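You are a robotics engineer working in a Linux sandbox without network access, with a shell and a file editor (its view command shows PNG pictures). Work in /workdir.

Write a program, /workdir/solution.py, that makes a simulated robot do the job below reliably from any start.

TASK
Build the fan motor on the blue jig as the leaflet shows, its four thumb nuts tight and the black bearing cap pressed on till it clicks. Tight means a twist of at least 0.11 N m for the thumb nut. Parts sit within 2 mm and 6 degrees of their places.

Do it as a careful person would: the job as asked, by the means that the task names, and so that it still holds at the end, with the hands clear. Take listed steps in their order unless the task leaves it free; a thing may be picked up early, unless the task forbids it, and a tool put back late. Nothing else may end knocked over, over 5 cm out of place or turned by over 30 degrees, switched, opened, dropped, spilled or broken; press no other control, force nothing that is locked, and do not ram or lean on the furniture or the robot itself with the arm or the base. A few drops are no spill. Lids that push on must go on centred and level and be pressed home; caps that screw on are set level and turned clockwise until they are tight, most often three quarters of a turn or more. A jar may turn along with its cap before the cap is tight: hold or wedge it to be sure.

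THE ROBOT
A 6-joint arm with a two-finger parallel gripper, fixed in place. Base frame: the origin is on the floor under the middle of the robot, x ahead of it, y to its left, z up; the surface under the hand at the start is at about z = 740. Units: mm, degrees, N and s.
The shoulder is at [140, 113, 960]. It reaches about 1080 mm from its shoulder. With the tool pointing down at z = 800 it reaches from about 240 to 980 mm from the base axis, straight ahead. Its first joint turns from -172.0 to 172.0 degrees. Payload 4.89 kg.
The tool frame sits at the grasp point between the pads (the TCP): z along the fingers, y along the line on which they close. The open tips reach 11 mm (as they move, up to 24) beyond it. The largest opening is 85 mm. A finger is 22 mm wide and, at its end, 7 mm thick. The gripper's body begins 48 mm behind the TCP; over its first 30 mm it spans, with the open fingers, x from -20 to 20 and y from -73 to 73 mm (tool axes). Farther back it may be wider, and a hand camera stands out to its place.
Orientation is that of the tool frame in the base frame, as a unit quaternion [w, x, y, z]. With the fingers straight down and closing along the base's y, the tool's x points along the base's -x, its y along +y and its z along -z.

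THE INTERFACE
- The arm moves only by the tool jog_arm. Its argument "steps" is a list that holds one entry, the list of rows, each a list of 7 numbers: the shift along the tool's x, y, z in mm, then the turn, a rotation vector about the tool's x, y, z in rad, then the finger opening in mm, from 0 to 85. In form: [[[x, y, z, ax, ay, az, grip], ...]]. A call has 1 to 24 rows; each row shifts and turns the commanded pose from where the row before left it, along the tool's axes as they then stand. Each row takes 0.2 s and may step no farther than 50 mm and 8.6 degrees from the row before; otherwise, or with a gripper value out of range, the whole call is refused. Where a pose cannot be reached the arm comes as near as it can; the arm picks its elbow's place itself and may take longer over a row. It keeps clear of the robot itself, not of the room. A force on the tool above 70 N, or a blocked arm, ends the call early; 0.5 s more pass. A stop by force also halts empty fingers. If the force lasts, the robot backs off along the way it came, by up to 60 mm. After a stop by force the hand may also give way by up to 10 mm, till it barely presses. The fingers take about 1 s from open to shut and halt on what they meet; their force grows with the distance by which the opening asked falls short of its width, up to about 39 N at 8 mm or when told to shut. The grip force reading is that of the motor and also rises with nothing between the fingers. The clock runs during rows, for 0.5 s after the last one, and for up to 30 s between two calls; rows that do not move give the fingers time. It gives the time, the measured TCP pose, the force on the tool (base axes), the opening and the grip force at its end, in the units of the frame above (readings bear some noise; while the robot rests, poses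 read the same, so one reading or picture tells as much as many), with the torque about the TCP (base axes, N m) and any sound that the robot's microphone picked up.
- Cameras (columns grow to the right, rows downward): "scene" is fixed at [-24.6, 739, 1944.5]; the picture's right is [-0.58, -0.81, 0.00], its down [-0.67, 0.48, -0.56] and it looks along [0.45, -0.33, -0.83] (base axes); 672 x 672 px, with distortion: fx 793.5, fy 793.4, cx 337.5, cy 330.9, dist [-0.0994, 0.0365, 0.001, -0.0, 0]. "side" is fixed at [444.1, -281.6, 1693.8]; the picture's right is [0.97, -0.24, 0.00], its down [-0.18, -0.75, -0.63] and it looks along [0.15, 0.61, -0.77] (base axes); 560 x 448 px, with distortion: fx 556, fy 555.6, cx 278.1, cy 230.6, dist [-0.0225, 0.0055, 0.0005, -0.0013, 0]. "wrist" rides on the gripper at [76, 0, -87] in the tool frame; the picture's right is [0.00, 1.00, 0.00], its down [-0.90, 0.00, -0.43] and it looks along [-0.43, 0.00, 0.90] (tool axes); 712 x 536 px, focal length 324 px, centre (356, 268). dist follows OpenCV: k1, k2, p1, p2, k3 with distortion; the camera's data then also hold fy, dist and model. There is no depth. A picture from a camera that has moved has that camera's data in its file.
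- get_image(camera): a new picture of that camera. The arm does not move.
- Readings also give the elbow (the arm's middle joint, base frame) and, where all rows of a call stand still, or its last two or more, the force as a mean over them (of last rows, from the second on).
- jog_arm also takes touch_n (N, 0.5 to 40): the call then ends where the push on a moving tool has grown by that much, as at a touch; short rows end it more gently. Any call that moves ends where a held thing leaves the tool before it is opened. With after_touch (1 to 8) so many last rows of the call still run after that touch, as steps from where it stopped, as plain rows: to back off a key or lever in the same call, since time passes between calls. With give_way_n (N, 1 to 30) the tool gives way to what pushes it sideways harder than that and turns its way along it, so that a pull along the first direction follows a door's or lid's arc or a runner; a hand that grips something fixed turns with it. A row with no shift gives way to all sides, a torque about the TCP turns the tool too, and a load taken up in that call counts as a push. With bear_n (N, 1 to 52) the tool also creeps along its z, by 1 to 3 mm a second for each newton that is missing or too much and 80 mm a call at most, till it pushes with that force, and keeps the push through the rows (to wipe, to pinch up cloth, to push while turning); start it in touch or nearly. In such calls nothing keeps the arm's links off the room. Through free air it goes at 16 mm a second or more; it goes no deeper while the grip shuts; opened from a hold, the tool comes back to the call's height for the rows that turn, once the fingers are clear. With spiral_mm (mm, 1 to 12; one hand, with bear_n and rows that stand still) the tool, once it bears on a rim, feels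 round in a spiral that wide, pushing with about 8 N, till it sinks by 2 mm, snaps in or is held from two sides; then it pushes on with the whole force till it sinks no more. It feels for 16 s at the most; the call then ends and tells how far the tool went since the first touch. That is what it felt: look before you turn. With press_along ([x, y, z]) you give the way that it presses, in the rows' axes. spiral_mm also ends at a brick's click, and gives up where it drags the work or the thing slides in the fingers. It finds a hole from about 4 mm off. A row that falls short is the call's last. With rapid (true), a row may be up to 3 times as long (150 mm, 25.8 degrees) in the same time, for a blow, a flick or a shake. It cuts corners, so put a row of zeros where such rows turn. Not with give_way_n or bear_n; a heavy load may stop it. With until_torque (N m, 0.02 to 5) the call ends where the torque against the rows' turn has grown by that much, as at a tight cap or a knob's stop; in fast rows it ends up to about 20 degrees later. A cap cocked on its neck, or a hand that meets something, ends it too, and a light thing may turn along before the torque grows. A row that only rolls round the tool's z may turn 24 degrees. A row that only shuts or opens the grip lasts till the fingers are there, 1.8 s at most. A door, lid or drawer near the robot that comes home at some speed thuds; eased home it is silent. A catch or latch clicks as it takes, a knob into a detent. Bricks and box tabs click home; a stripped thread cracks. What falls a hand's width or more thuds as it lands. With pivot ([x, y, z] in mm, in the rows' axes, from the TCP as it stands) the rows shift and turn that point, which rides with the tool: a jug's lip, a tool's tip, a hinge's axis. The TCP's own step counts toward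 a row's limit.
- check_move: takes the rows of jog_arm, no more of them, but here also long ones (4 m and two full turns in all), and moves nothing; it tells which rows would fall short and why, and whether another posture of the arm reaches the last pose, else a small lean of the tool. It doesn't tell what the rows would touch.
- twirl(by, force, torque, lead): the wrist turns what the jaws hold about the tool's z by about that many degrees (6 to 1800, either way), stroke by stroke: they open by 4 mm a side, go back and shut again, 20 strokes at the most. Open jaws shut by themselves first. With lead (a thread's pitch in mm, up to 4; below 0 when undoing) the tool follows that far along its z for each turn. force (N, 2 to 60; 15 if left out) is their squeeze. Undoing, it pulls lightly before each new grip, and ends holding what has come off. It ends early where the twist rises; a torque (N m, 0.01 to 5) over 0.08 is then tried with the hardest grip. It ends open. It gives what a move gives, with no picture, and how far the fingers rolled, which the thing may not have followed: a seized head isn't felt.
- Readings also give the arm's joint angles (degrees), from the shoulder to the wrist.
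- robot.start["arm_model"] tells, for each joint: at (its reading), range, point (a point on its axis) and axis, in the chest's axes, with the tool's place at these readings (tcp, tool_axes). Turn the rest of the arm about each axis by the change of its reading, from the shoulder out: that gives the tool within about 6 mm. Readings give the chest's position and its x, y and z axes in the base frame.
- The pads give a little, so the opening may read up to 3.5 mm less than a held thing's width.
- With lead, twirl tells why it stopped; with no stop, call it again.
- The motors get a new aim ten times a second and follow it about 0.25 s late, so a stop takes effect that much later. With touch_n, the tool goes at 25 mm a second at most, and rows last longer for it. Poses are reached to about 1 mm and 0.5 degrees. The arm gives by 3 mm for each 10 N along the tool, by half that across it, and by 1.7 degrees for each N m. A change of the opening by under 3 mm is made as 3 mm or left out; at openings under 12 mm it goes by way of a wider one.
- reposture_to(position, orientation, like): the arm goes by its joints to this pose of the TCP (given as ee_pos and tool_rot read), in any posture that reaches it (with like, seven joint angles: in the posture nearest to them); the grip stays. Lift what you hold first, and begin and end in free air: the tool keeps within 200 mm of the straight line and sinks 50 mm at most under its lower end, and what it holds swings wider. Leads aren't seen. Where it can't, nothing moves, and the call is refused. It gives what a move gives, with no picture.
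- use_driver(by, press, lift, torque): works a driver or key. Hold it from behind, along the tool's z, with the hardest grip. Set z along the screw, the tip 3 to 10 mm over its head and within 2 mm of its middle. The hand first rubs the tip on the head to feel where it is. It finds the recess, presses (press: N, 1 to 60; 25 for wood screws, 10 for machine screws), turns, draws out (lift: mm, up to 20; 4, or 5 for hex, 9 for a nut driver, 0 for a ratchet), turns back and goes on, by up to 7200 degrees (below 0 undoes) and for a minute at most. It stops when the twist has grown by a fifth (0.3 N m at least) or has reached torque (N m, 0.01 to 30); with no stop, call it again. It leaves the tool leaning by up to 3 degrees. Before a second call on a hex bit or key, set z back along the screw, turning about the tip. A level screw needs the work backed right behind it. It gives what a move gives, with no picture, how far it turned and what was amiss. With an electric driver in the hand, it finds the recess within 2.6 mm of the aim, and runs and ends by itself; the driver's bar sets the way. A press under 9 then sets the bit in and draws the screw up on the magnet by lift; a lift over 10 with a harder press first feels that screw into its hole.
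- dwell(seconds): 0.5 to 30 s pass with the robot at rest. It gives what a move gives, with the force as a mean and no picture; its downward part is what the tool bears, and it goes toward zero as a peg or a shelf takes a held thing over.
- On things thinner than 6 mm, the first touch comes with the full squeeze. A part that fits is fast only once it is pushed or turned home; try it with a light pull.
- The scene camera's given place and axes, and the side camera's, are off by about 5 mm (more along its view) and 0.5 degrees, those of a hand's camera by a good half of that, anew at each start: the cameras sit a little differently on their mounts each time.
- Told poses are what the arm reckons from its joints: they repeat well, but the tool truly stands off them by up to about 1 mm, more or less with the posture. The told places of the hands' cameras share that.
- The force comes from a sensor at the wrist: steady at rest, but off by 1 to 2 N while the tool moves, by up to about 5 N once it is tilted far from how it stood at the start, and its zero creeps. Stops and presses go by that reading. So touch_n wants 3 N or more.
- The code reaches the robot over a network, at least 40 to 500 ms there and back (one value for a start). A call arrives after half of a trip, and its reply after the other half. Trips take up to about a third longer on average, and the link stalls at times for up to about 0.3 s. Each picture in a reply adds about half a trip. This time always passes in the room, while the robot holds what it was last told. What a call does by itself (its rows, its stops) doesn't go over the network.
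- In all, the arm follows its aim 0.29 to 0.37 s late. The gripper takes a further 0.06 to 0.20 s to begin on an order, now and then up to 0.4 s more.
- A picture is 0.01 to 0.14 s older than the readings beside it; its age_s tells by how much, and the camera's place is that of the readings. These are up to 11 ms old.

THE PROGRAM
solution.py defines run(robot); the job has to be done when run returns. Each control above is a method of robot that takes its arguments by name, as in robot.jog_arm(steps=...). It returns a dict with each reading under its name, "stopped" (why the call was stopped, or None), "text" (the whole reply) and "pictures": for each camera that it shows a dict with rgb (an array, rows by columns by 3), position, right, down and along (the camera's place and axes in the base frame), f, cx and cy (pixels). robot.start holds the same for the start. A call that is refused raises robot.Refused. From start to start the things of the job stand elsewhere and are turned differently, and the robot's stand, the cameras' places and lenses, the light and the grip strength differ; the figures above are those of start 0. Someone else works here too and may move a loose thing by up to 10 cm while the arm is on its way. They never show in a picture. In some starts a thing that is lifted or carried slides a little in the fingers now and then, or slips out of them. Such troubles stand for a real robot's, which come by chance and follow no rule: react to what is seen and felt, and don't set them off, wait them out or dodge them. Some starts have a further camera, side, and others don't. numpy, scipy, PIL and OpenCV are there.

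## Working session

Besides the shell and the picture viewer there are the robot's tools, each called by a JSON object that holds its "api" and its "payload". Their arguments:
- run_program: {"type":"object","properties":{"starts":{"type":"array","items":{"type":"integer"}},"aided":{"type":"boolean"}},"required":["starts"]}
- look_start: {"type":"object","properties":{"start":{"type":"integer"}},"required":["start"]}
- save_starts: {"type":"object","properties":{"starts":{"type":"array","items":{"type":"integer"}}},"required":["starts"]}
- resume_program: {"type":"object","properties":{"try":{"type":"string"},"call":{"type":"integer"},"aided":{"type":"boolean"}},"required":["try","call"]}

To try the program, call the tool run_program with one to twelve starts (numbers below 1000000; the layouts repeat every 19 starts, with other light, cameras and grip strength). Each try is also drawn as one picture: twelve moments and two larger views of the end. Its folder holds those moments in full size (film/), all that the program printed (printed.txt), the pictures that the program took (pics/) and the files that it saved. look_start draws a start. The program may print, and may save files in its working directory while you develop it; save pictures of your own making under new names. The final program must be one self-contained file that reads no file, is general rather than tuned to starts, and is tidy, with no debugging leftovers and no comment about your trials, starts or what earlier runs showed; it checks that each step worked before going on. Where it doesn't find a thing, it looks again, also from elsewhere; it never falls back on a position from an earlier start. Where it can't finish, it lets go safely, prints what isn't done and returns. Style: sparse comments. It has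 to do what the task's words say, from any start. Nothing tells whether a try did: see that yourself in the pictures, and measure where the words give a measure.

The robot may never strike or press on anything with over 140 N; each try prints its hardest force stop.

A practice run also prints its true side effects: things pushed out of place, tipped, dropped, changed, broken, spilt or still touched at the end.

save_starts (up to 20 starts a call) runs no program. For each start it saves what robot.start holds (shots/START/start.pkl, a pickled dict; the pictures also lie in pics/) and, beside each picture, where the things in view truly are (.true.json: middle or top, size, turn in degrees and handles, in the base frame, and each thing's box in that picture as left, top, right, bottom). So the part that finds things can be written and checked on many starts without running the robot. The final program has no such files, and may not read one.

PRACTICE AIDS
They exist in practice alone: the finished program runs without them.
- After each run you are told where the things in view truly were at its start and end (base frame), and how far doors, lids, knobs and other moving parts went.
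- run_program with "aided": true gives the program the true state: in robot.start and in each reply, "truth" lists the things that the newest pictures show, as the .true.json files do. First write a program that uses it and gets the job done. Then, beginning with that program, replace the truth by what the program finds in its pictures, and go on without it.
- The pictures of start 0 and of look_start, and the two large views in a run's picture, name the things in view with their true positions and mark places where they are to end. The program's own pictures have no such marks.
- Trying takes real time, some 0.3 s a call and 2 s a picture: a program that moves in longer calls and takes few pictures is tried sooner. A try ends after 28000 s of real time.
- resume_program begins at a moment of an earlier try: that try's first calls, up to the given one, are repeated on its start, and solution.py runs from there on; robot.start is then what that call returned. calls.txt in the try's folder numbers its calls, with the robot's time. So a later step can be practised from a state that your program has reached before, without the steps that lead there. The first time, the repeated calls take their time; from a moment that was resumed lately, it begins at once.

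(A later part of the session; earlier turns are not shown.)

{"api": "run_program", "payload": {"starts": [411,500,501,502,503,504,505,506,507,508,509,510], "aided": false}}

```text
start 411: the program ran to its end; ended at 774 s after 438 calls; force stops 0; side effects: none; picture: runs/044_start411/film.png
truly, at the start (base frame, mm): motor jig middle [670.0, 265.0, 752.0], turned -90.0 degrees; rear end shield middle [569.0, 481.0, 776.0], turned -92.0 degrees; wound stator middle [677.0, 478.0, 762.0], turned -92.0 degrees; rotor middle [706.0, 20.0, 798.0], turned -90.0 degrees; spacer sleeve middle [706.0, 82.0, 749.0], turned -90.0 degrees; front end shield middle [680.0, 574.0, 754.0], turned -92.0 degrees; felt oil ring middle [551.0, 601.0, 750.0], turned -92.0 degrees; bronze bush middle [640.0, 82.0, 753.0], turned -90.0 degrees; felt oil ring middle [593.0, 552.0, 750.0], turned -92.0 degrees; bronze bush middle [640.0, 20.0, 753.0], turned -90.0 degrees; bearing cap middle [706.0, -42.0, 754.0], turned -90.0 degrees; thumb nut middle [574.0, 82.0, 751.0], turned -90.0 degrees; thumb nut middle [574.0, 20.0, 751.0], turned -90.0 degrees; thumb nut middle [574.0, -42.0, 751.0], turned -90.0 degrees; thumb nut middle [640.0, -42.0, 751.0], turned -90.0 degrees; rotor tray middle [640.0, 20.0, 751.0], turned -90.0 degrees
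truly, at the end (base frame, mm): motor jig middle [670.0, 265.0, 752.0], turned -90.0 degrees; rear end shield middle [670.0, 265.0, 790.0], turned -91.0 degrees; wound stator middle [669.0, 265.0, 790.0], turned -91.0 degrees; rotor middle [670.0, 265.0, 815.0], turned -91.0 degrees; spacer sleeve middle [669.0, 264.0, 806.0], turned -91.0 degrees; front end shield middle [670.0, 265.0, 810.0], turned -91.0 degrees; felt oil ring middle [670.0, 265.0, 821.0], turned -93.0 degrees; bronze bush middle [670.0, 265.0, 770.0], turned -92.0 degrees; felt oil ring middle [670.0, 265.0, 767.0], turned -92.0 degrees; bronze bush middle [670.0, 265.0, 824.0], turned -91.0 degrees; bearing cap middle [670.0, 265.0, 826.0], turned -91.0 degrees; thumb nut middle [693.0, 242.0, 822.0], turned -131.0 degrees; thumb nut middle [647.0, 288.0, 822.0], turned -121.0 degrees; thumb nut middle [647.0, 242.0, 822.0], turned -44.0 degrees; thumb nut middle [693.0, 288.0, 822.0], turned -51.0 degrees; motor leaflet middle [942.0, 257.0, 873.0], turned -97.0 degrees
The motor is built, with its four nuts tight and its cap clicked home.

start 500: the program ran to its end; ended at 796 s after 451 calls; force stops 0; side effects: none; picture: runs/044_start500/film.png
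truly, at the start (base frame, mm): motor jig middle [720.0, 215.0, 752.0], turned -90.0 degrees; rear end shield middle [632.0, 410.0, 776.0], turned -93.0 degrees; wound stator middle [739.0, 404.0, 762.0], turned -93.0 degrees; rotor middle [756.0, -49.0, 798.0], turned -89.0 degrees; spacer sleeve middle [755.0, 13.0, 749.0], turned -89.0 degrees; front end shield middle [745.0, 500.0, 754.0], turned -93.0 degrees; felt oil ring middle [617.0, 531.0, 750.0], turned -93.0 degrees; bronze bush middle [689.0, 12.0, 753.0], turned -89.0 degrees; felt oil ring middle [658.0, 481.0, 750.0], turned -93.0 degrees; bronze bush middle [690.0, -50.0, 753.0], turned -89.0 degrees; bearing cap middle [757.0, -111.0, 754.0], turned -89.0 degrees; thumb nut middle [623.0, 11.0, 751.0], turned -89.0 degrees; thumb nut middle [624.0, -51.0, 751.0], turned -89.0 degrees; thumb nut middle [625.0, -113.0, 751.0], turned -89.0 degrees; thumb nut middle [691.0, -112.0, 751.0], turned -89.0 degrees; rotor tray middle [690.0, -50.0, 751.0], turned -89.0 degrees
truly, at the end (base frame, mm): motor jig middle [720.0, 215.0, 752.0], turned -90.0 degrees; rear end shield middle [720.0, 215.0, 790.0], turned -91.0 degrees; wound stator middle [720.0, 214.0, 790.0], turned -91.0 degrees; rotor middle [720.0, 215.0, 815.0], turned -89.0 degrees; spacer sleeve middle [720.0, 214.0, 806.0], turned -89.0 degrees; front end shield middle [720.0, 214.0, 810.0], turned -91.0 degrees; felt oil ring middle [720.0, 214.0, 821.0], turned -93.0 degrees; bronze bush middle [720.0, 214.0, 770.0], turned -90.0 degrees; felt oil ring middle [720.0, 214.0, 767.0], turned -94.0 degrees; bronze bush middle [720.0, 214.0, 824.0], turned -91.0 degrees; bearing cap middle [720.0, 214.0, 826.0], turned -91.0 degrees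; thumb nut middle [697.0, 238.0, 822.0], turned -80.0 degrees; thumb nut middle [743.0, 192.0, 822.0], turned -148.0 degrees; thumb nut middle [697.0, 192.0, 822.0], turned -102.0 degrees; thumb nut middle [743.0, 238.0, 822.0], turned -46.0 degrees; motor leaflet middle [1032.0, 244.0, 873.0], turned -89.0 degrees
The motor is built, with its four nuts tight and its cap clicked home.

start 501: the program ran to its end; ended at 780 s after 447 calls; force stops 0; side effects: none; picture: runs/044_start501/film.png
truly, at the start (base frame, mm): motor jig middle [820.0, 215.0, 752.0], turned -90.0 degrees; rear end shield middle [739.0, 406.0, 776.0], turned -82.0 degrees; wound stator middle [846.0, 421.0, 762.0], turned -82.0 degrees; rotor middle [856.0, -30.0, 798.0], turned -90.0 degrees; spacer sleeve middle [856.0, 32.0, 749.0], turned -90.0 degrees; front end shield middle [833.0, 516.0, 754.0], turned -82.0 degrees; felt oil ring middle [701.0, 522.0, 750.0], turned -82.0 degrees; bronze bush middle [790.0, 32.0, 753.0], turned -90.0 degrees; felt oil ring middle [751.0, 481.0, 750.0], turned -82.0 degrees; bronze bush middle [790.0, -30.0, 753.0], turned -90.0 degrees; bearing cap middle [856.0, -92.0, 754.0], turned -90.0 degrees; thumb nut middle [724.0, 32.0, 751.0], turned -90.0 degrees; thumb nut middle [724.0, -30.0, 751.0], turned -90.0 degrees; thumb nut middle [724.0, -92.0, 751.0], turned -90.0 degrees; thumb nut middle [790.0, -92.0, 751.0], turned -90.0 degrees
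truly, at the end (base frame, mm): motor jig middle [820.0, 215.0, 752.0], turned -90.0 degrees; rear end shield middle [820.0, 215.0, 790.0], turned -91.0 degrees; wound stator middle [820.0, 215.0, 790.0], turned -91.0 degrees; rotor middle [821.0, 215.0, 815.0], turned -91.0 degrees; spacer sleeve middle [821.0, 215.0, 806.0], turned -91.0 degrees; front end shield middle [820.0, 215.0, 810.0], turned -91.0 degrees; felt oil ring middle [820.0, 214.0, 821.0], turned -79.0 degrees; bronze bush middle [821.0, 215.0, 770.0], turned -90.0 degrees; felt oil ring middle [821.0, 215.0, 767.0], turned -90.0 degrees; bronze bush middle [821.0, 214.0, 824.0], turned -91.0 degrees; bearing cap middle [820.0, 215.0, 826.0], turned -91.0 degrees; thumb nut middle [843.0, 192.0, 822.0], turned -129.0 degrees; thumb nut middle [797.0, 238.0, 822.0], turned -128.0 degrees; thumb nut middle [797.0, 192.0, 822.0], turned -40.0 degrees; thumb nut middle [843.0, 238.0, 822.0], turned -48.0 degrees; motor leaflet middle [1094.0, 244.0, 873.0], turned -88.0 degrees
The motor is built, with its four nuts tight and its cap clicked home.

start 502: the program ran to its end; ended at 814 s after 449 calls; force stops 0; side effects: none; picture: runs/044_start502/film.png
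truly, at the start (base frame, mm): motor jig middle [820.0, 265.0, 752.0], turned -90.0 degrees; rear end shield middle [726.0, 462.0, 776.0], turned -95.0 degrees; wound stator middle [833.0, 452.0, 762.0], turned -95.0 degrees; rotor middle [856.0, 20.0, 798.0], turned -90.0 degrees; spacer sleeve middle [856.0, 82.0, 749.0], turned -90.0 degrees; front end shield middle [842.0, 547.0, 754.0], turned -95.0 degrees; felt oil ring middle [715.0, 583.0, 750.0], turned -95.0 degrees; bronze bush middle [790.0, 82.0, 753.0], turned -90.0 degrees; felt oil ring middle [754.0, 531.0, 750.0], turned -95.0 degrees; bronze bush middle [790.0, 20.0, 753.0], turned -90.0 degrees; bearing cap middle [856.0, -42.0, 754.0], turned -90.0 degrees; thumb nut middle [724.0, 82.0, 751.0], turned -90.0 degrees; thumb nut middle [724.0, 20.0, 751.0], turned -90.0 degrees; thumb nut middle [724.0, -42.0, 751.0], turned -90.0 degrees; thumb nut middle [790.0, -42.0, 751.0], turned -90.0 degrees; rotor tray middle [790.0, 20.0, 751.0], turned -90.0 degrees
truly, at the end (base frame, mm): motor jig middle [743.0, 234.0, 752.0], turned -89.0 degrees; rear end shield middle [743.0, 234.0, 790.0], turned -90.0 degrees; wound stator middle [742.0, 234.0, 790.0], turned -90.0 degrees; rotor middle [743.0, 234.0, 815.0], turned -89.0 degrees; spacer sleeve middle [743.0, 234.0, 806.0], turned -90.0 degrees; front end shield middle [743.0, 234.0, 810.0], turned -90.0 degrees; felt oil ring middle [743.0, 234.0, 821.0], turned -97.0 degrees; bronze bush middle [743.0, 234.0, 770.0], turned -90.0 degrees; felt oil ring middle [743.0, 234.0, 767.0], turned -95.0 degrees; bronze bush middle [743.0, 234.0, 824.0], turned -90.0 degrees; bearing cap middle [743.0, 234.0, 826.0], turned -90.0 degrees;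 thumb nut middle [766.0, 211.0, 822.0], turned -124.0 degrees; thumb nut middle [720.0, 257.0, 822.0], turned -179.0 degrees; thumb nut middle [766.0, 257.0, 822.0], turned -46.0 degrees; thumb nut middle [720.0, 211.0, 822.0], turned -58.0 degrees; rotor tray middle [790.0, 20.0, 751.0], turned -90.0 degrees
The motor is built, with its four nuts tight and its cap clicked home.

start 503: the program ran to its end; ended at 848 s after 438 calls; force stops 0; side effects: none; picture: runs/044_start503/film.png
truly, at the start (base frame, mm): motor jig middle [770.0, 165.0, 752.0], turned -90.0 degrees; rear end shield middle [688.0, 348.0, 776.0], turned -88.0 degrees; wound stator middle [796.0, 352.0, 762.0], turned -88.0 degrees; rotor middle [806.0, -80.0, 798.0], turned -90.0 degrees; spacer sleeve middle [806.0, -18.0, 749.0], turned -90.0 degrees; front end shield middle [793.0, 448.0, 754.0], turned -88.0 degrees; felt oil ring middle [662.0, 467.0, 750.0], turned -88.0 degrees; bronze bush middle [740.0, -18.0, 753.0], turned -90.0 degrees; felt oil ring middle [708.0, 421.0, 750.0], turned -88.0 degrees; bronze bush middle [740.0, -80.0, 753.0], turned -90.0 degrees; bearing cap middle [806.0, -142.0, 754.0], turned -90.0 degrees; thumb nut middle [674.0, -18.0, 751.0], turned -90.0 degrees; thumb nut middle [674.0, -80.0, 751.0], turned -90.0 degrees; thumb nut middle [674.0, -142.0, 751.0], turned -90.0 degrees; thumb nut middle [740.0, -142.0, 751.0], turned -90.0 degrees
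truly, at the end (base frame, mm): motor jig middle [770.0, 165.0, 752.0], turned -90.0 degrees; rear end shield middle [770.0, 165.0, 790.0], turned -91.0 degrees; wound stator middle [770.0, 165.0, 790.0], turned -91.0 degrees; rotor middle [771.0, 165.0, 815.0], turned -91.0 degrees; spacer sleeve middle [770.0, 165.0, 806.0], turned -91.0 degrees; front end shield middle [770.0, 165.0, 810.0], turned -91.0 degrees; felt oil ring middle [770.0, 165.0, 821.0], turned -88.0 degrees; bronze bush middle [770.0, 165.0, 770.0], turned -93.0 degrees; felt oil ring middle [770.0, 165.0, 767.0], turned -92.0 degrees; bronze bush middle [771.0, 165.0, 824.0], turned -91.0 degrees; bearing cap middle [770.0, 165.0, 826.0], turned -91.0 degrees; thumb nut middle [793.0, 142.0, 822.0], turned -128.0 degrees; thumb nut middle [747.0, 188.0, 822.0], turned -132.0 degrees; thumb nut middle [747.0, 142.0, 822.0], turned -43.0 degrees; thumb nut middle [793.0, 188.0, 822.0], turned -39.0 degrees; motor leaflet middle [1040.0, 138.0, 873.0], turned -96.0 degrees
The motor is built, with its four nuts tight and its cap clicked home.

start 504: the program ran to its end; ended at 846 s after 500 calls; force stops 0; side effects: none; picture: runs/044_start504/film.png
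truly, at the start (base frame, mm): motor jig middle [670.0, 315.0, 752.0], turned -90.0 degrees; rear end shield middle [591.0, 514.0, 776.0], turned -84.0 degrees; wound stator middle [699.0, 526.0, 762.0], turned -84.0 degrees; rotor middle [706.0, 70.0, 798.0], turned -90.0 degrees; spacer sleeve middle [706.0, 132.0, 749.0], turned -90.0 degrees; front end shield middle [689.0, 621.0, 754.0], turned -84.0 degrees; felt oil ring middle [557.0, 631.0, 750.0], turned -84.0 degrees; bronze bush middle [640.0, 132.0, 753.0], turned -90.0 degrees; felt oil ring middle [606.0, 588.0, 750.0], turned -84.0 degrees; bronze bush middle [640.0, 70.0, 753.0], turned -90.0 degrees; bearing cap middle [706.0, 8.0, 754.0], turned -90.0 degrees; thumb nut middle [574.0, 132.0, 751.0], turned -90.0 degrees; thumb nut middle [574.0, 70.0, 751.0], turned -90.0 degrees; thumb nut middle [574.0, 8.0, 751.0], turned -90.0 degrees; thumb nut middle [640.0, 8.0, 751.0], turned -90.0 degrees; rotor tray middle [640.0, 70.0, 751.0], turned -90.0 degrees
truly, at the end (base frame, mm): motor jig middle [670.0, 315.0, 752.0], turned -90.0 degrees; rear end shield middle [670.0, 315.0, 790.0], turned -91.0 degrees; wound stator middle [670.0, 315.0, 790.0], turned -91.0 degrees; rotor middle [670.0, 316.0, 815.0], turned -91.0 degrees; front end shield middle [670.0, 315.0, 810.0], turned -91.0 degrees; felt oil ring middle [670.0, 315.0, 821.0], turned -84.0 degrees; bronze bush middle [670.0, 315.0, 770.0], turned -90.0 degrees; felt oil ring middle [670.0, 315.0, 767.0], turned -79.0 degrees; bronze bush middle [670.0, 316.0, 824.0], turned -91.0 degrees; bearing cap middle [670.0, 315.0, 826.0], turned -91.0 degrees; thumb nut middle [693.0, 292.0, 822.0], turned -131.0 degrees; thumb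 nut middle [647.0, 338.0, 822.0], turned -121.0 degrees; thumb nut middle [647.0, 292.0, 822.0], turned -45.0 degrees; thumb nut middle [693.0, 338.0, 822.0], turned -68.0 degrees; motor leaflet middle [981.0, 308.0, 873.0], turned -87.0 degrees; rotor tray middle [640.0, 70.0, 751.0], turned -90.0 degrees
The motor is built, with its four nuts tight and its cap clicked home.

start 505: the program ran to its end; ended at 833 s after 451 calls; force stops 0; side effects: none; picture: runs/044_start505/film.png
truly, at the start (base frame, mm): motor jig middle [670.0, 215.0, 752.0], turned -90.0 degrees; rear end shield middle [568.0, 433.0, 776.0], turned -90.0 degrees; wound stator middle [676.0, 433.0, 762.0], turned -90.0 degrees; rotor middle [706.0, -30.0, 798.0], turned -90.0 degrees; spacer sleeve middle [706.0, 32.0, 749.0], turned -90.0 degrees; front end shield middle [676.0, 529.0, 754.0], turned -90.0 degrees; felt oil ring middle [546.0, 553.0, 750.0], turned -90.0 degrees; bronze bush middle [640.0, 32.0, 753.0], turned -90.0 degrees; felt oil ring middle [590.0, 505.0, 750.0], turned -90.0 degrees; bronze bush middle [640.0, -30.0, 753.0], turned -90.0 degrees; bearing cap middle [706.0, -92.0, 754.0], turned -90.0 degrees; thumb nut middle [574.0, 32.0, 751.0], turned -90.0 degrees; thumb nut middle [574.0, -30.0, 751.0], turned -90.0 degrees; thumb nut middle [574.0, -92.0, 751.0], turned -90.0 degrees; thumb nut middle [640.0, -92.0, 751.0], turned -90.0 degrees; motor casting tray middle [622.0, 481.0, 746.0], turned -90.0 degrees
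truly, at the end (base frame, mm): motor jig middle [670.0, 215.0, 752.0], turned -90.0 degrees; rear end shield middle [670.0, 215.0, 790.0], turned -91.0 degrees; wound stator middle [670.0, 215.0, 790.0], turned -91.0 degrees; rotor middle [670.0, 215.0, 815.0], turned -91.0 degrees; spacer sleeve middle [669.0, 215.0, 806.0], turned -91.0 degrees; front end shield middle [670.0, 215.0, 810.0], turned -91.0 degrees; felt oil ring middle [670.0, 216.0, 821.0], turned -91.0 degrees; bronze bush middle [670.0, 215.0, 770.0], turned -90.0 degrees; felt oil ring middle [670.0, 216.0, 767.0], turned -90.0 degrees; bronze bush middle [670.0, 215.0, 824.0], turned -91.0 degrees; bearing cap middle [670.0, 215.0, 826.0], turned -91.0 degrees; thumb nut middle [693.0, 192.0, 822.0], turned -133.0 degrees; thumb nut middle [647.0, 238.0, 822.0], turned -130.0 degrees; thumb nut middle [647.0, 192.0, 822.0], turned -59.0 degrees; thumb nut middle [693.0, 238.0, 822.0], turned -47.0 degrees; motor leaflet middle [971.0, 213.0, 873.0], turned -103.0 degrees
The motor is built, with its four nuts tight and its cap clicked home.

start 506: the program ran to its end; ended at 1076 s after 598 calls; force stops 0; side effects: none; picture: runs/044_start506/film.png
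truly, at the start (base frame, mm): motor jig middle [670.0, 265.0, 752.0], turned -90.0 degrees; rear end shield middle [569.0, 481.0, 776.0], turned -92.0 degrees; wound stator middle [677.0, 478.0, 762.0], turned -92.0 degrees; rotor middle [706.0, 20.0, 798.0], turned -90.0 degrees; spacer sleeve middle [706.0, 82.0, 749.0], turned -90.0 degrees; front end shield middle [680.0, 574.0, 754.0], turned -92.0 degrees; felt oil ring middle [551.0, 601.0, 750.0], turned -92.0 degrees; bronze bush middle [640.0, 82.0, 753.0], turned -90.0 degrees; felt oil ring middle [593.0, 552.0, 750.0], turned -92.0 degrees; bronze bush middle [640.0, 20.0, 753.0], turned -90.0 degrees; bearing cap middle [706.0, -42.0, 754.0], turned -90.0 degrees; thumb nut middle [574.0, 82.0, 751.0], turned -90.0 degrees; thumb nut middle [574.0, 20.0, 751.0], turned -90.0 degrees; thumb nut middle [574.0, -42.0, 751.0], turned -90.0 degrees; thumb nut middle [640.0, -42.0, 751.0], turned -90.0 degrees; motor casting tray middle [625.0, 527.0, 746.0], turned -92.0 degrees
truly, at the end (base frame, mm): motor jig middle [670.0, 265.0, 752.0], turned -90.0 degrees; rear end shield middle [670.0, 265.0, 790.0], turned -91.0 degrees; wound stator middle [670.0, 265.0, 790.0], turned -91.0 degrees; rotor middle [671.0, 265.0, 815.0], turned -90.0 degrees; spacer sleeve middle [670.0, 265.0, 806.0], turned -90.0 degrees; front end shield middle [670.0, 265.0, 810.0], turned -90.0 degrees; felt oil ring middle [670.0, 265.0, 821.0], turned -47.0 degrees; bronze bush middle [670.0, 265.0, 770.0], turned -91.0 degrees; felt oil ring middle [670.0, 265.0, 767.0], turned -93.0 degrees; bronze bush middle [671.0, 265.0, 824.0], turned -102.0 degrees; bearing cap middle [670.0, 265.0, 826.0], turned -91.0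 degrees; thumb nut middle [693.0, 242.0, 822.0], turned -130.0 degrees; thumb nut middle [647.0, 288.0, 822.0], turned -125.0 degrees; thumb nut middle [647.0, 242.0, 822.0], turned -41.0 degrees; thumb nut middle [693.0, 288.0, 822.0], turned -42.0 degrees; motor leaflet middle [942.0, 257.0, 873.0], turned -97.0 degrees
The motor is built, with its four nuts tight and its cap clicked home.

start 507: the program ran to its end; ended at 841 s after 476 calls; force stops 0; side effects: none; picture: runs/044_start507/film.png
truly, at the start (base frame, mm): motor jig middle [820.0, 315.0, 752.0], turned -90.0 degrees; rear end shield middle [732.0, 494.0, 776.0], turned -85.0 degrees; wound stator middle [840.0, 504.0, 762.0], turned -85.0 degrees; rotor middle [856.0, 70.0, 798.0], turned -90.0 degrees; spacer sleeve middle [856.0, 132.0, 749.0], turned -90.0 degrees; front end shield middle [831.0, 600.0, 754.0], turned -85.0 degrees; felt oil ring middle [700.0, 612.0, 750.0], turned -85.0 degrees; bronze bush middle [790.0, 132.0, 753.0], turned -90.0 degrees; felt oil ring middle [748.0, 568.0, 750.0], turned -85.0 degrees; bronze bush middle [790.0, 70.0, 753.0], turned -90.0 degrees; bearing cap middle [856.0, 8.0, 754.0], turned -90.0 degrees; thumb nut middle [724.0, 132.0, 751.0], turned -90.0 degrees; thumb nut middle [724.0, 70.0, 751.0], turned -90.0 degrees; thumb nut middle [724.0, 8.0, 751.0], turned -90.0 degrees; thumb nut middle [790.0, 8.0, 751.0], turned -90.0 degrees
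truly, at the end (base frame, mm): motor jig middle [820.0, 315.0, 752.0], turned -90.0 degrees; rear end shield middle [820.0, 315.0, 790.0], turned -91.0 degrees; wound stator middle [820.0, 315.0, 790.0], turned -91.0 degrees; rotor middle [820.0, 315.0, 815.0], turned -91.0 degrees; spacer sleeve middle [819.0, 315.0, 806.0], turned -91.0 degrees; front end shield middle [820.0, 315.0, 810.0], turned -91.0 degrees; felt oil ring middle [820.0, 315.0, 767.0], turned -86.0 degrees; bronze bush middle [820.0, 315.0, 770.0], turned -90.0 degrees; felt oil ring middle [820.0, 315.0, 821.0], turned -77.0 degrees; bronze bush middle [820.0, 315.0, 824.0], turned -91.0 degrees; bearing cap middle [820.0, 315.0, 826.0], turned -91.0 degrees; thumb nut middle [843.0, 292.0, 822.0], turned -127.0 degrees; thumb nut middle [797.0, 338.0, 822.0], turned -141.0 degrees; thumb nut middle [797.0, 292.0, 822.0], turned -41.0 degrees; thumb nut middle [843.0, 338.0, 822.0], turned -47.0 degrees; motor casting tray middle [782.0, 547.0, 746.0], turned -85.0 degrees
The motor is built, with its four nuts tight and its cap clicked home.

start 508: the program ran to its end; ended at 925 s after 473 calls; force stops 0; side effects: none; picture: runs/044_start508/film.png
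truly, at the start (base frame, mm): motor jig middle [820.0, 315.0, 752.0], turned -90.0 degrees; rear end shield middle [709.0, 516.0, 776.0], turned -94.0 degrees; wound stator middle [817.0, 508.0, 762.0], turned -94.0 degrees; rotor middle [856.0, 70.0, 798.0], turned -90.0 degrees; spacer sleeve middle [856.0, 132.0, 749.0], turned -90.0 degrees; front end shield middle [824.0, 604.0, 754.0], turned -94.0 degrees; felt oil ring middle [696.0, 637.0, 750.0], turned -94.0 degrees; bronze bush middle [790.0, 132.0, 753.0], turned -90.0 degrees; felt oil ring middle [736.0, 586.0, 750.0], turned -94.0 degrees; bronze bush middle [790.0, 70.0, 753.0], turned -90.0 degrees; bearing cap middle [856.0, 8.0, 754.0], turned -90.0 degrees; thumb nut middle [724.0, 132.0, 751.0], turned -90.0 degrees; thumb nut middle [724.0, 70.0, 751.0], turned -90.0 degrees; thumb nut middle [724.0, 8.0, 751.0], turned -90.0 degrees; thumb nut middle [790.0, 8.0, 751.0], turned -90.0 degrees; rotor tray middle [790.0, 70.0, 751.0], turned -90.0 degrees
truly, at the end (base frame, mm): motor jig middle [820.0, 315.0, 752.0], turned -90.0 degrees; rear end shield middle [820.0, 315.0, 790.0], turned -91.0 degrees; wound stator middle [819.0, 315.0, 790.0], turned -91.0 degrees; rotor middle [820.0, 316.0, 815.0], turned -91.0 degrees; spacer sleeve middle [819.0, 315.0, 806.0], turned -91.0 degrees; front end shield middle [820.0, 315.0, 810.0], turned -91.0 degrees; felt oil ring middle [819.0, 315.0, 821.0], turned -94.0 degrees; bronze bush middle [820.0, 315.0, 770.0], turned -91.0 degrees; felt oil ring middle [820.0, 315.0, 767.0], turned -94.0 degrees; bronze bush middle [819.0, 316.0, 824.0], turned -91.0 degrees; bearing cap middle [820.0, 315.0, 826.0], turned -91.0 degrees; thumb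 nut middle [843.0, 292.0, 822.0], turned -127.0 degrees; thumb nut middle [797.0, 338.0, 822.0], turned -120.0 degrees; thumb nut middle [797.0, 292.0, 822.0], turned -41.0 degrees; thumb nut middle [843.0, 338.0, 822.0], turned -45.0 degrees; motor leaflet middle [1085.0, 301.0, 873.0], turned -87.0 degrees
The motor is built, with its four nuts tight and its cap clicked home.

start 509: the program ran to its end; ended at 758 s after 452 calls; force stops 0; side effects: none; picture: runs/044_start509/film.png
truly, at the start (base frame, mm): motor jig middle [820.0, 215.0, 752.0], turned -90.0 degrees; rear end shield middle [708.0, 419.0, 776.0], turned -98.0 degrees; wound stator middle [815.0, 404.0, 762.0], turned -98.0 degrees; rotor middle [856.0, -30.0, 798.0], turned -90.0 degrees; spacer sleeve middle [856.0, 32.0, 749.0], turned -90.0 degrees; front end shield middle [828.0, 499.0, 754.0], turned -98.0 degrees; felt oil ring middle [703.0, 541.0, 750.0], turned -98.0 degrees; bronze bush middle [790.0, 32.0, 753.0], turned -90.0 degrees; felt oil ring middle [740.0, 488.0, 750.0], turned -98.0 degrees; bronze bush middle [790.0, -30.0, 753.0], turned -90.0 degrees; bearing cap middle [856.0, -92.0, 754.0], turned -90.0 degrees; thumb nut middle [724.0, 32.0, 751.0], turned -90.0 degrees; thumb nut middle [724.0, -30.0, 751.0], turned -90.0 degrees; thumb nut middle [724.0, -92.0, 751.0], turned -90.0 degrees; thumb nut middle [790.0, -92.0, 751.0], turned -90.0 degrees; rotor tray middle [790.0, -30.0, 751.0], turned -90.0 degrees
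truly, at the end (base frame, mm): motor jig middle [820.0, 215.0, 752.0], turned -90.0 degrees; rear end shield middle [820.0, 215.0, 790.0], turned -91.0 degrees; wound stator middle [820.0, 214.0, 790.0], turned -91.0 degrees; rotor middle [820.0, 214.0, 815.0], turned -91.0 degrees; spacer sleeve middle [819.0, 214.0, 806.0], turned -90.0 degrees; front end shield middle [820.0, 214.0, 810.0], turned -91.0 degrees; felt oil ring middle [820.0, 214.0, 821.0], turned -101.0 degrees; bronze bush middle [819.0, 214.0, 770.0], turned -86.0 degrees; felt oil ring middle [820.0, 215.0, 767.0], turned -102.0 degrees; bronze bush middle [819.0, 214.0, 824.0], turned -91.0 degrees; bearing cap middle [820.0, 214.0, 826.0], turned -91.0 degrees; thumb nut middle [843.0, 192.0, 822.0], turned -134.0 degrees; thumb nut middle [797.0, 238.0, 822.0], turned -128.0 degrees; thumb nut middle [797.0, 192.0, 822.0], turned -39.0 degrees; thumb nut middle [843.0, 238.0, 822.0], turned -49.0 degrees; motor leaflet middle [1091.0, 234.0, 873.0], turned -80.0 degrees
The motor is built, with its four nuts tight and its cap clicked home.

start 510: the program ran to its end; ended at 860 s after 459 calls; force stops 0; side effects: none; picture: runs/044_start510/film.png
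truly, at the start (base frame, mm): motor jig middle [670.0, 265.0, 752.0], turned -90.0 degrees; rear end shield middle [564.0, 483.0, 776.0], turned -95.0 degrees; wound stator middle [672.0, 474.0, 762.0], turned -95.0 degrees; rotor middle [706.0, 20.0, 798.0], turned -90.0 degrees; spacer sleeve middle [706.0, 82.0, 749.0], turned -90.0 degrees; front end shield middle [679.0, 570.0, 754.0], turned -95.0 degrees; felt oil ring middle [552.0, 604.0, 750.0], turned -95.0 degrees; bronze bush middle [640.0, 82.0, 753.0], turned -90.0 degrees; felt oil ring middle [592.0, 553.0, 750.0], turned -95.0 degrees; bronze bush middle [640.0, 20.0, 753.0], turned -90.0 degrees; bearing cap middle [706.0, -42.0, 754.0], turned -90.0 degrees; thumb nut middle [574.0, 82.0, 751.0], turned -90.0 degrees; thumb nut middle [574.0, 20.0, 751.0], turned -90.0 degrees; thumb nut middle [574.0, -42.0, 751.0], turned -90.0 degrees; thumb nut middle [640.0, -42.0, 751.0], turned -90.0 degrees; motor casting tray middle [622.0, 526.0, 746.0], turned -95.0 degrees
truly, at the end (base frame, mm): motor jig middle [670.0, 265.0, 752.0], turned -90.0 degrees; rear end shield middle [670.0, 265.0, 790.0], turned -91.0 degrees; wound stator middle [670.0, 265.0, 790.0], turned -91.0 degrees; rotor middle [670.0, 265.0, 815.0], turned -91.0 degrees; spacer sleeve middle [670.0, 265.0, 806.0], turned -76.0 degrees; front end shield middle [670.0, 265.0, 810.0], turned -91.0 degrees; felt oil ring middle [670.0, 265.0, 821.0], turned -99.0 degrees; bronze bush middle [670.0, 265.0, 770.0], turned -83.0 degrees; felt oil ring middle [670.0, 265.0, 767.0], turned -95.0 degrees; bronze bush middle [669.0, 265.0, 824.0], turned -91.0 degrees; bearing cap middle [670.0, 265.0, 826.0], turned -91.0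 degrees; thumb nut middle [693.0, 242.0, 822.0], turned -131.0 degrees; thumb nut middle [647.0, 288.0, 822.0], turned -124.0 degrees; thumb nut middle [647.0, 242.0, 822.0], turned -38.0 degrees; thumb nut middle [693.0, 288.0, 822.0], turned -50.0 degrees; motor leaflet middle [954.0, 265.0, 873.0], turned -108.0 degrees
The motor is built, with its four nuts tight and its cap clicked home.
```

```bash
cd /workdir && python3 - <<'EOF'
import glob, json, numpy as np
for s in (500,501,502,503,504,505,506,507,508,509,510,411):
    d=f'runs/044_start{s}'
    L=[l.split() for l in open(d+'/calls.txt')]
    n=sum(l[3]=='get_image' for l in L)
    t=np.array([float(l[1]) for l in L]); gaps=[(int(L[i+1][0]),round(g)) for i,g in enumerate(np.diff(t)) if g>7.5]
    print(s,'calls',len(L),'pictures',n,'long gaps',gaps)
EOF
cmp solution.py runs/044_start510/solution.py && echo same
```

```text
500 calls 451 pictures 150 long gaps []
501 calls 447 pictures 151 long gaps []
502 calls 449 pictures 151 long gaps [(271, 8)]
503 calls 438 pictures 146 long gaps []
504 calls 500 pictures 161 long gaps [(113, 10)]
505 calls 451 pictures 152 long gaps []
506 calls 598 pictures 183 long gaps [(186, 10), (209, 10), (523, 9)]
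507 calls 476 pictures 160 long gaps []
508 calls 473 pictures 157 long gaps []
509 calls 452 pictures 151 long gaps [(108, 8)]
510 calls 459 pictures 151 long gaps []
411 calls 438 pictures 146 long gaps []
same
```

View /workdir/runs/044_start506/film.png

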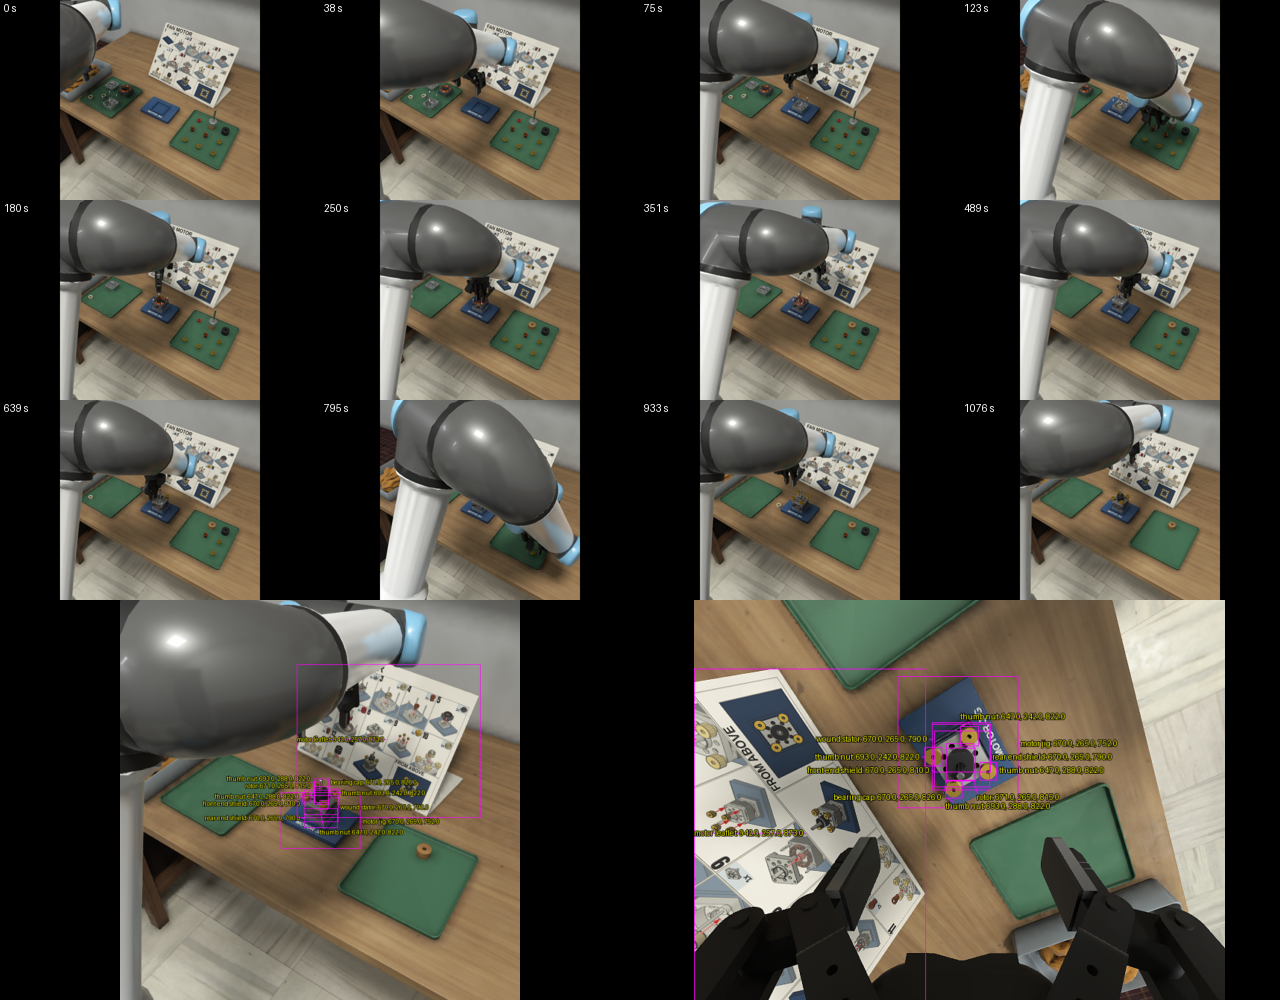

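View /workdir/runs/044_start504/film.png

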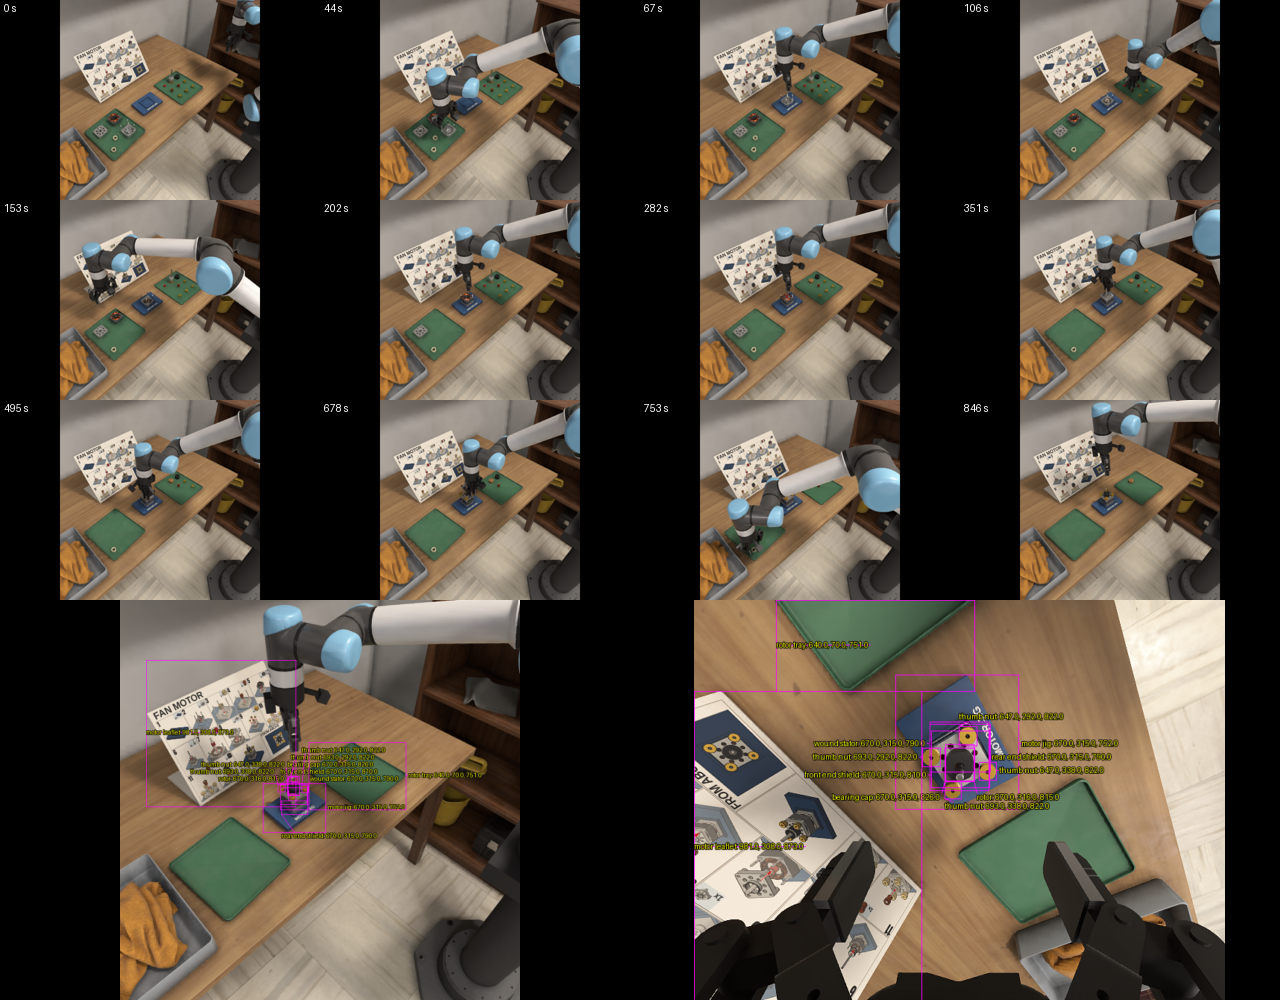

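View /workdir/runs/044_start502/film.png

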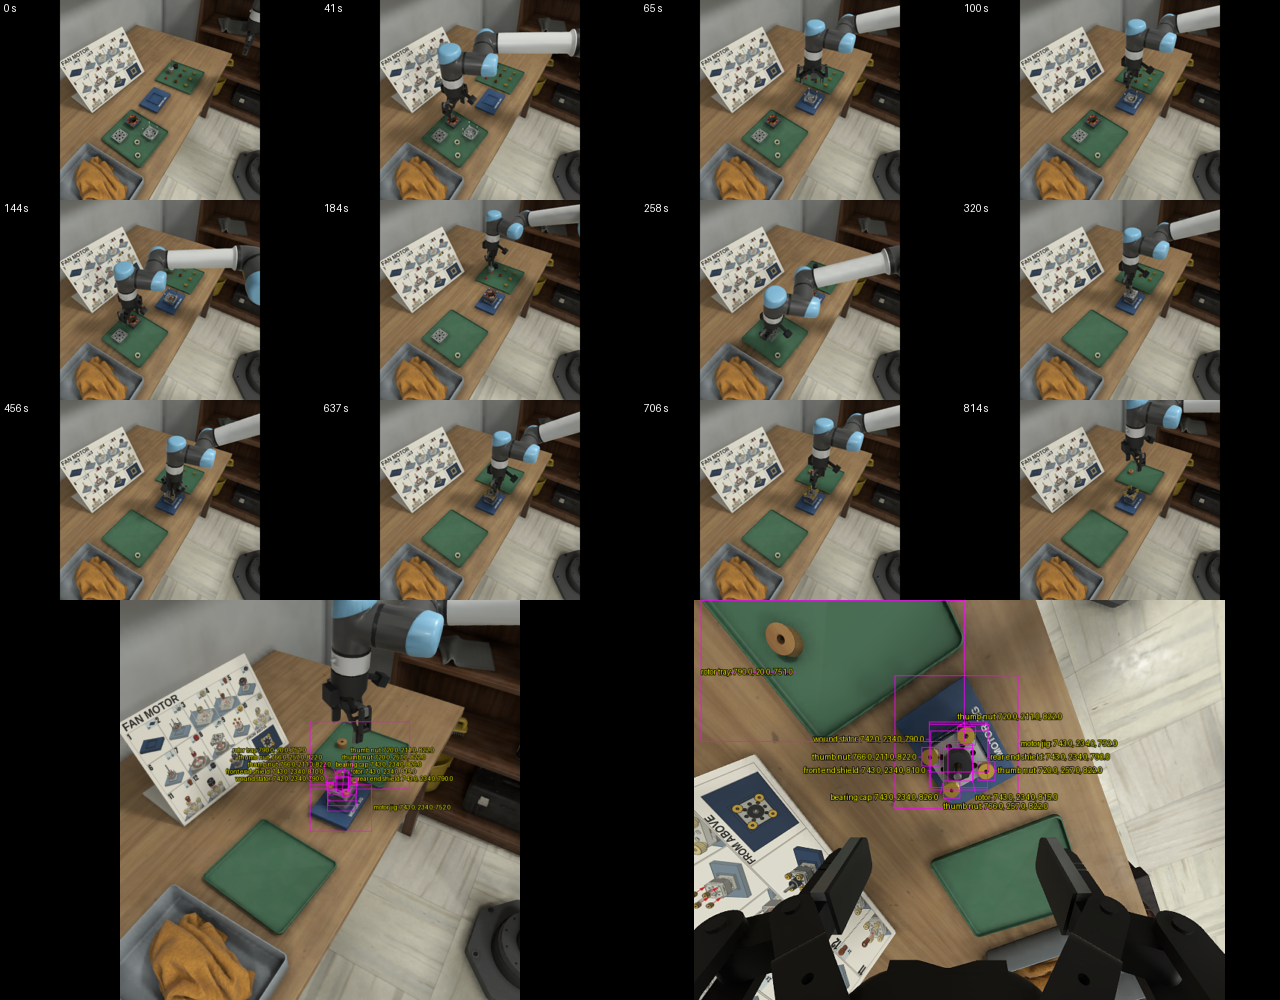

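```bash
cd /workdir && cat > dev/z1.py <<'EOF'
import glob, json, sys, numpy as np, cv2
def pics(s):
    d=f'runs/044_start{s}'
    T=[float(l.split()[1]) for l in open(d+'/calls.txt') if 'get_image' in l]
    F=sorted(glob.glob(d+'/pics/*_wrist.png'))
    return T, F[-len(T):]
def sheet(s,t0,t1,step=1,cols=8,w=200):
    T,F=pics(s); out=[]
    for t,f in [(t,f) for t,f in zip(T,F) if t0<=t<=t1][::step]:
        im=cv2.imread(f)[90:420,190:520]; im=cv2.resize(im,(w,w),interpolation=cv2.INTER_AREA)
        cv2.putText(im,f'{s} {t:.0f}s',(3,14),0,0.5,(0,255,255),1); out.append(im)
    while len(out)%cols: out.append(np.zeros_like(out[0]))
    return np.vstack([np.hstack(out[i:i+cols]) for i in range(0,len(out),cols)])
cv2.imwrite('m.png',np.vstack([sheet(504,108,160,1),sheet(504,262,312,2),sheet(502,290,400,2)]))
cv2.imwrite('m2.png',np.vstack([sheet(506,215,440,2),sheet(506,895,990,2)]))
print(cv2.imread('m.png').shape,cv2.imread('m2.png').shape)
EOF
python3 dev/z1.py
```

```text
(800, 1600, 3) (1200, 1600, 3)
```

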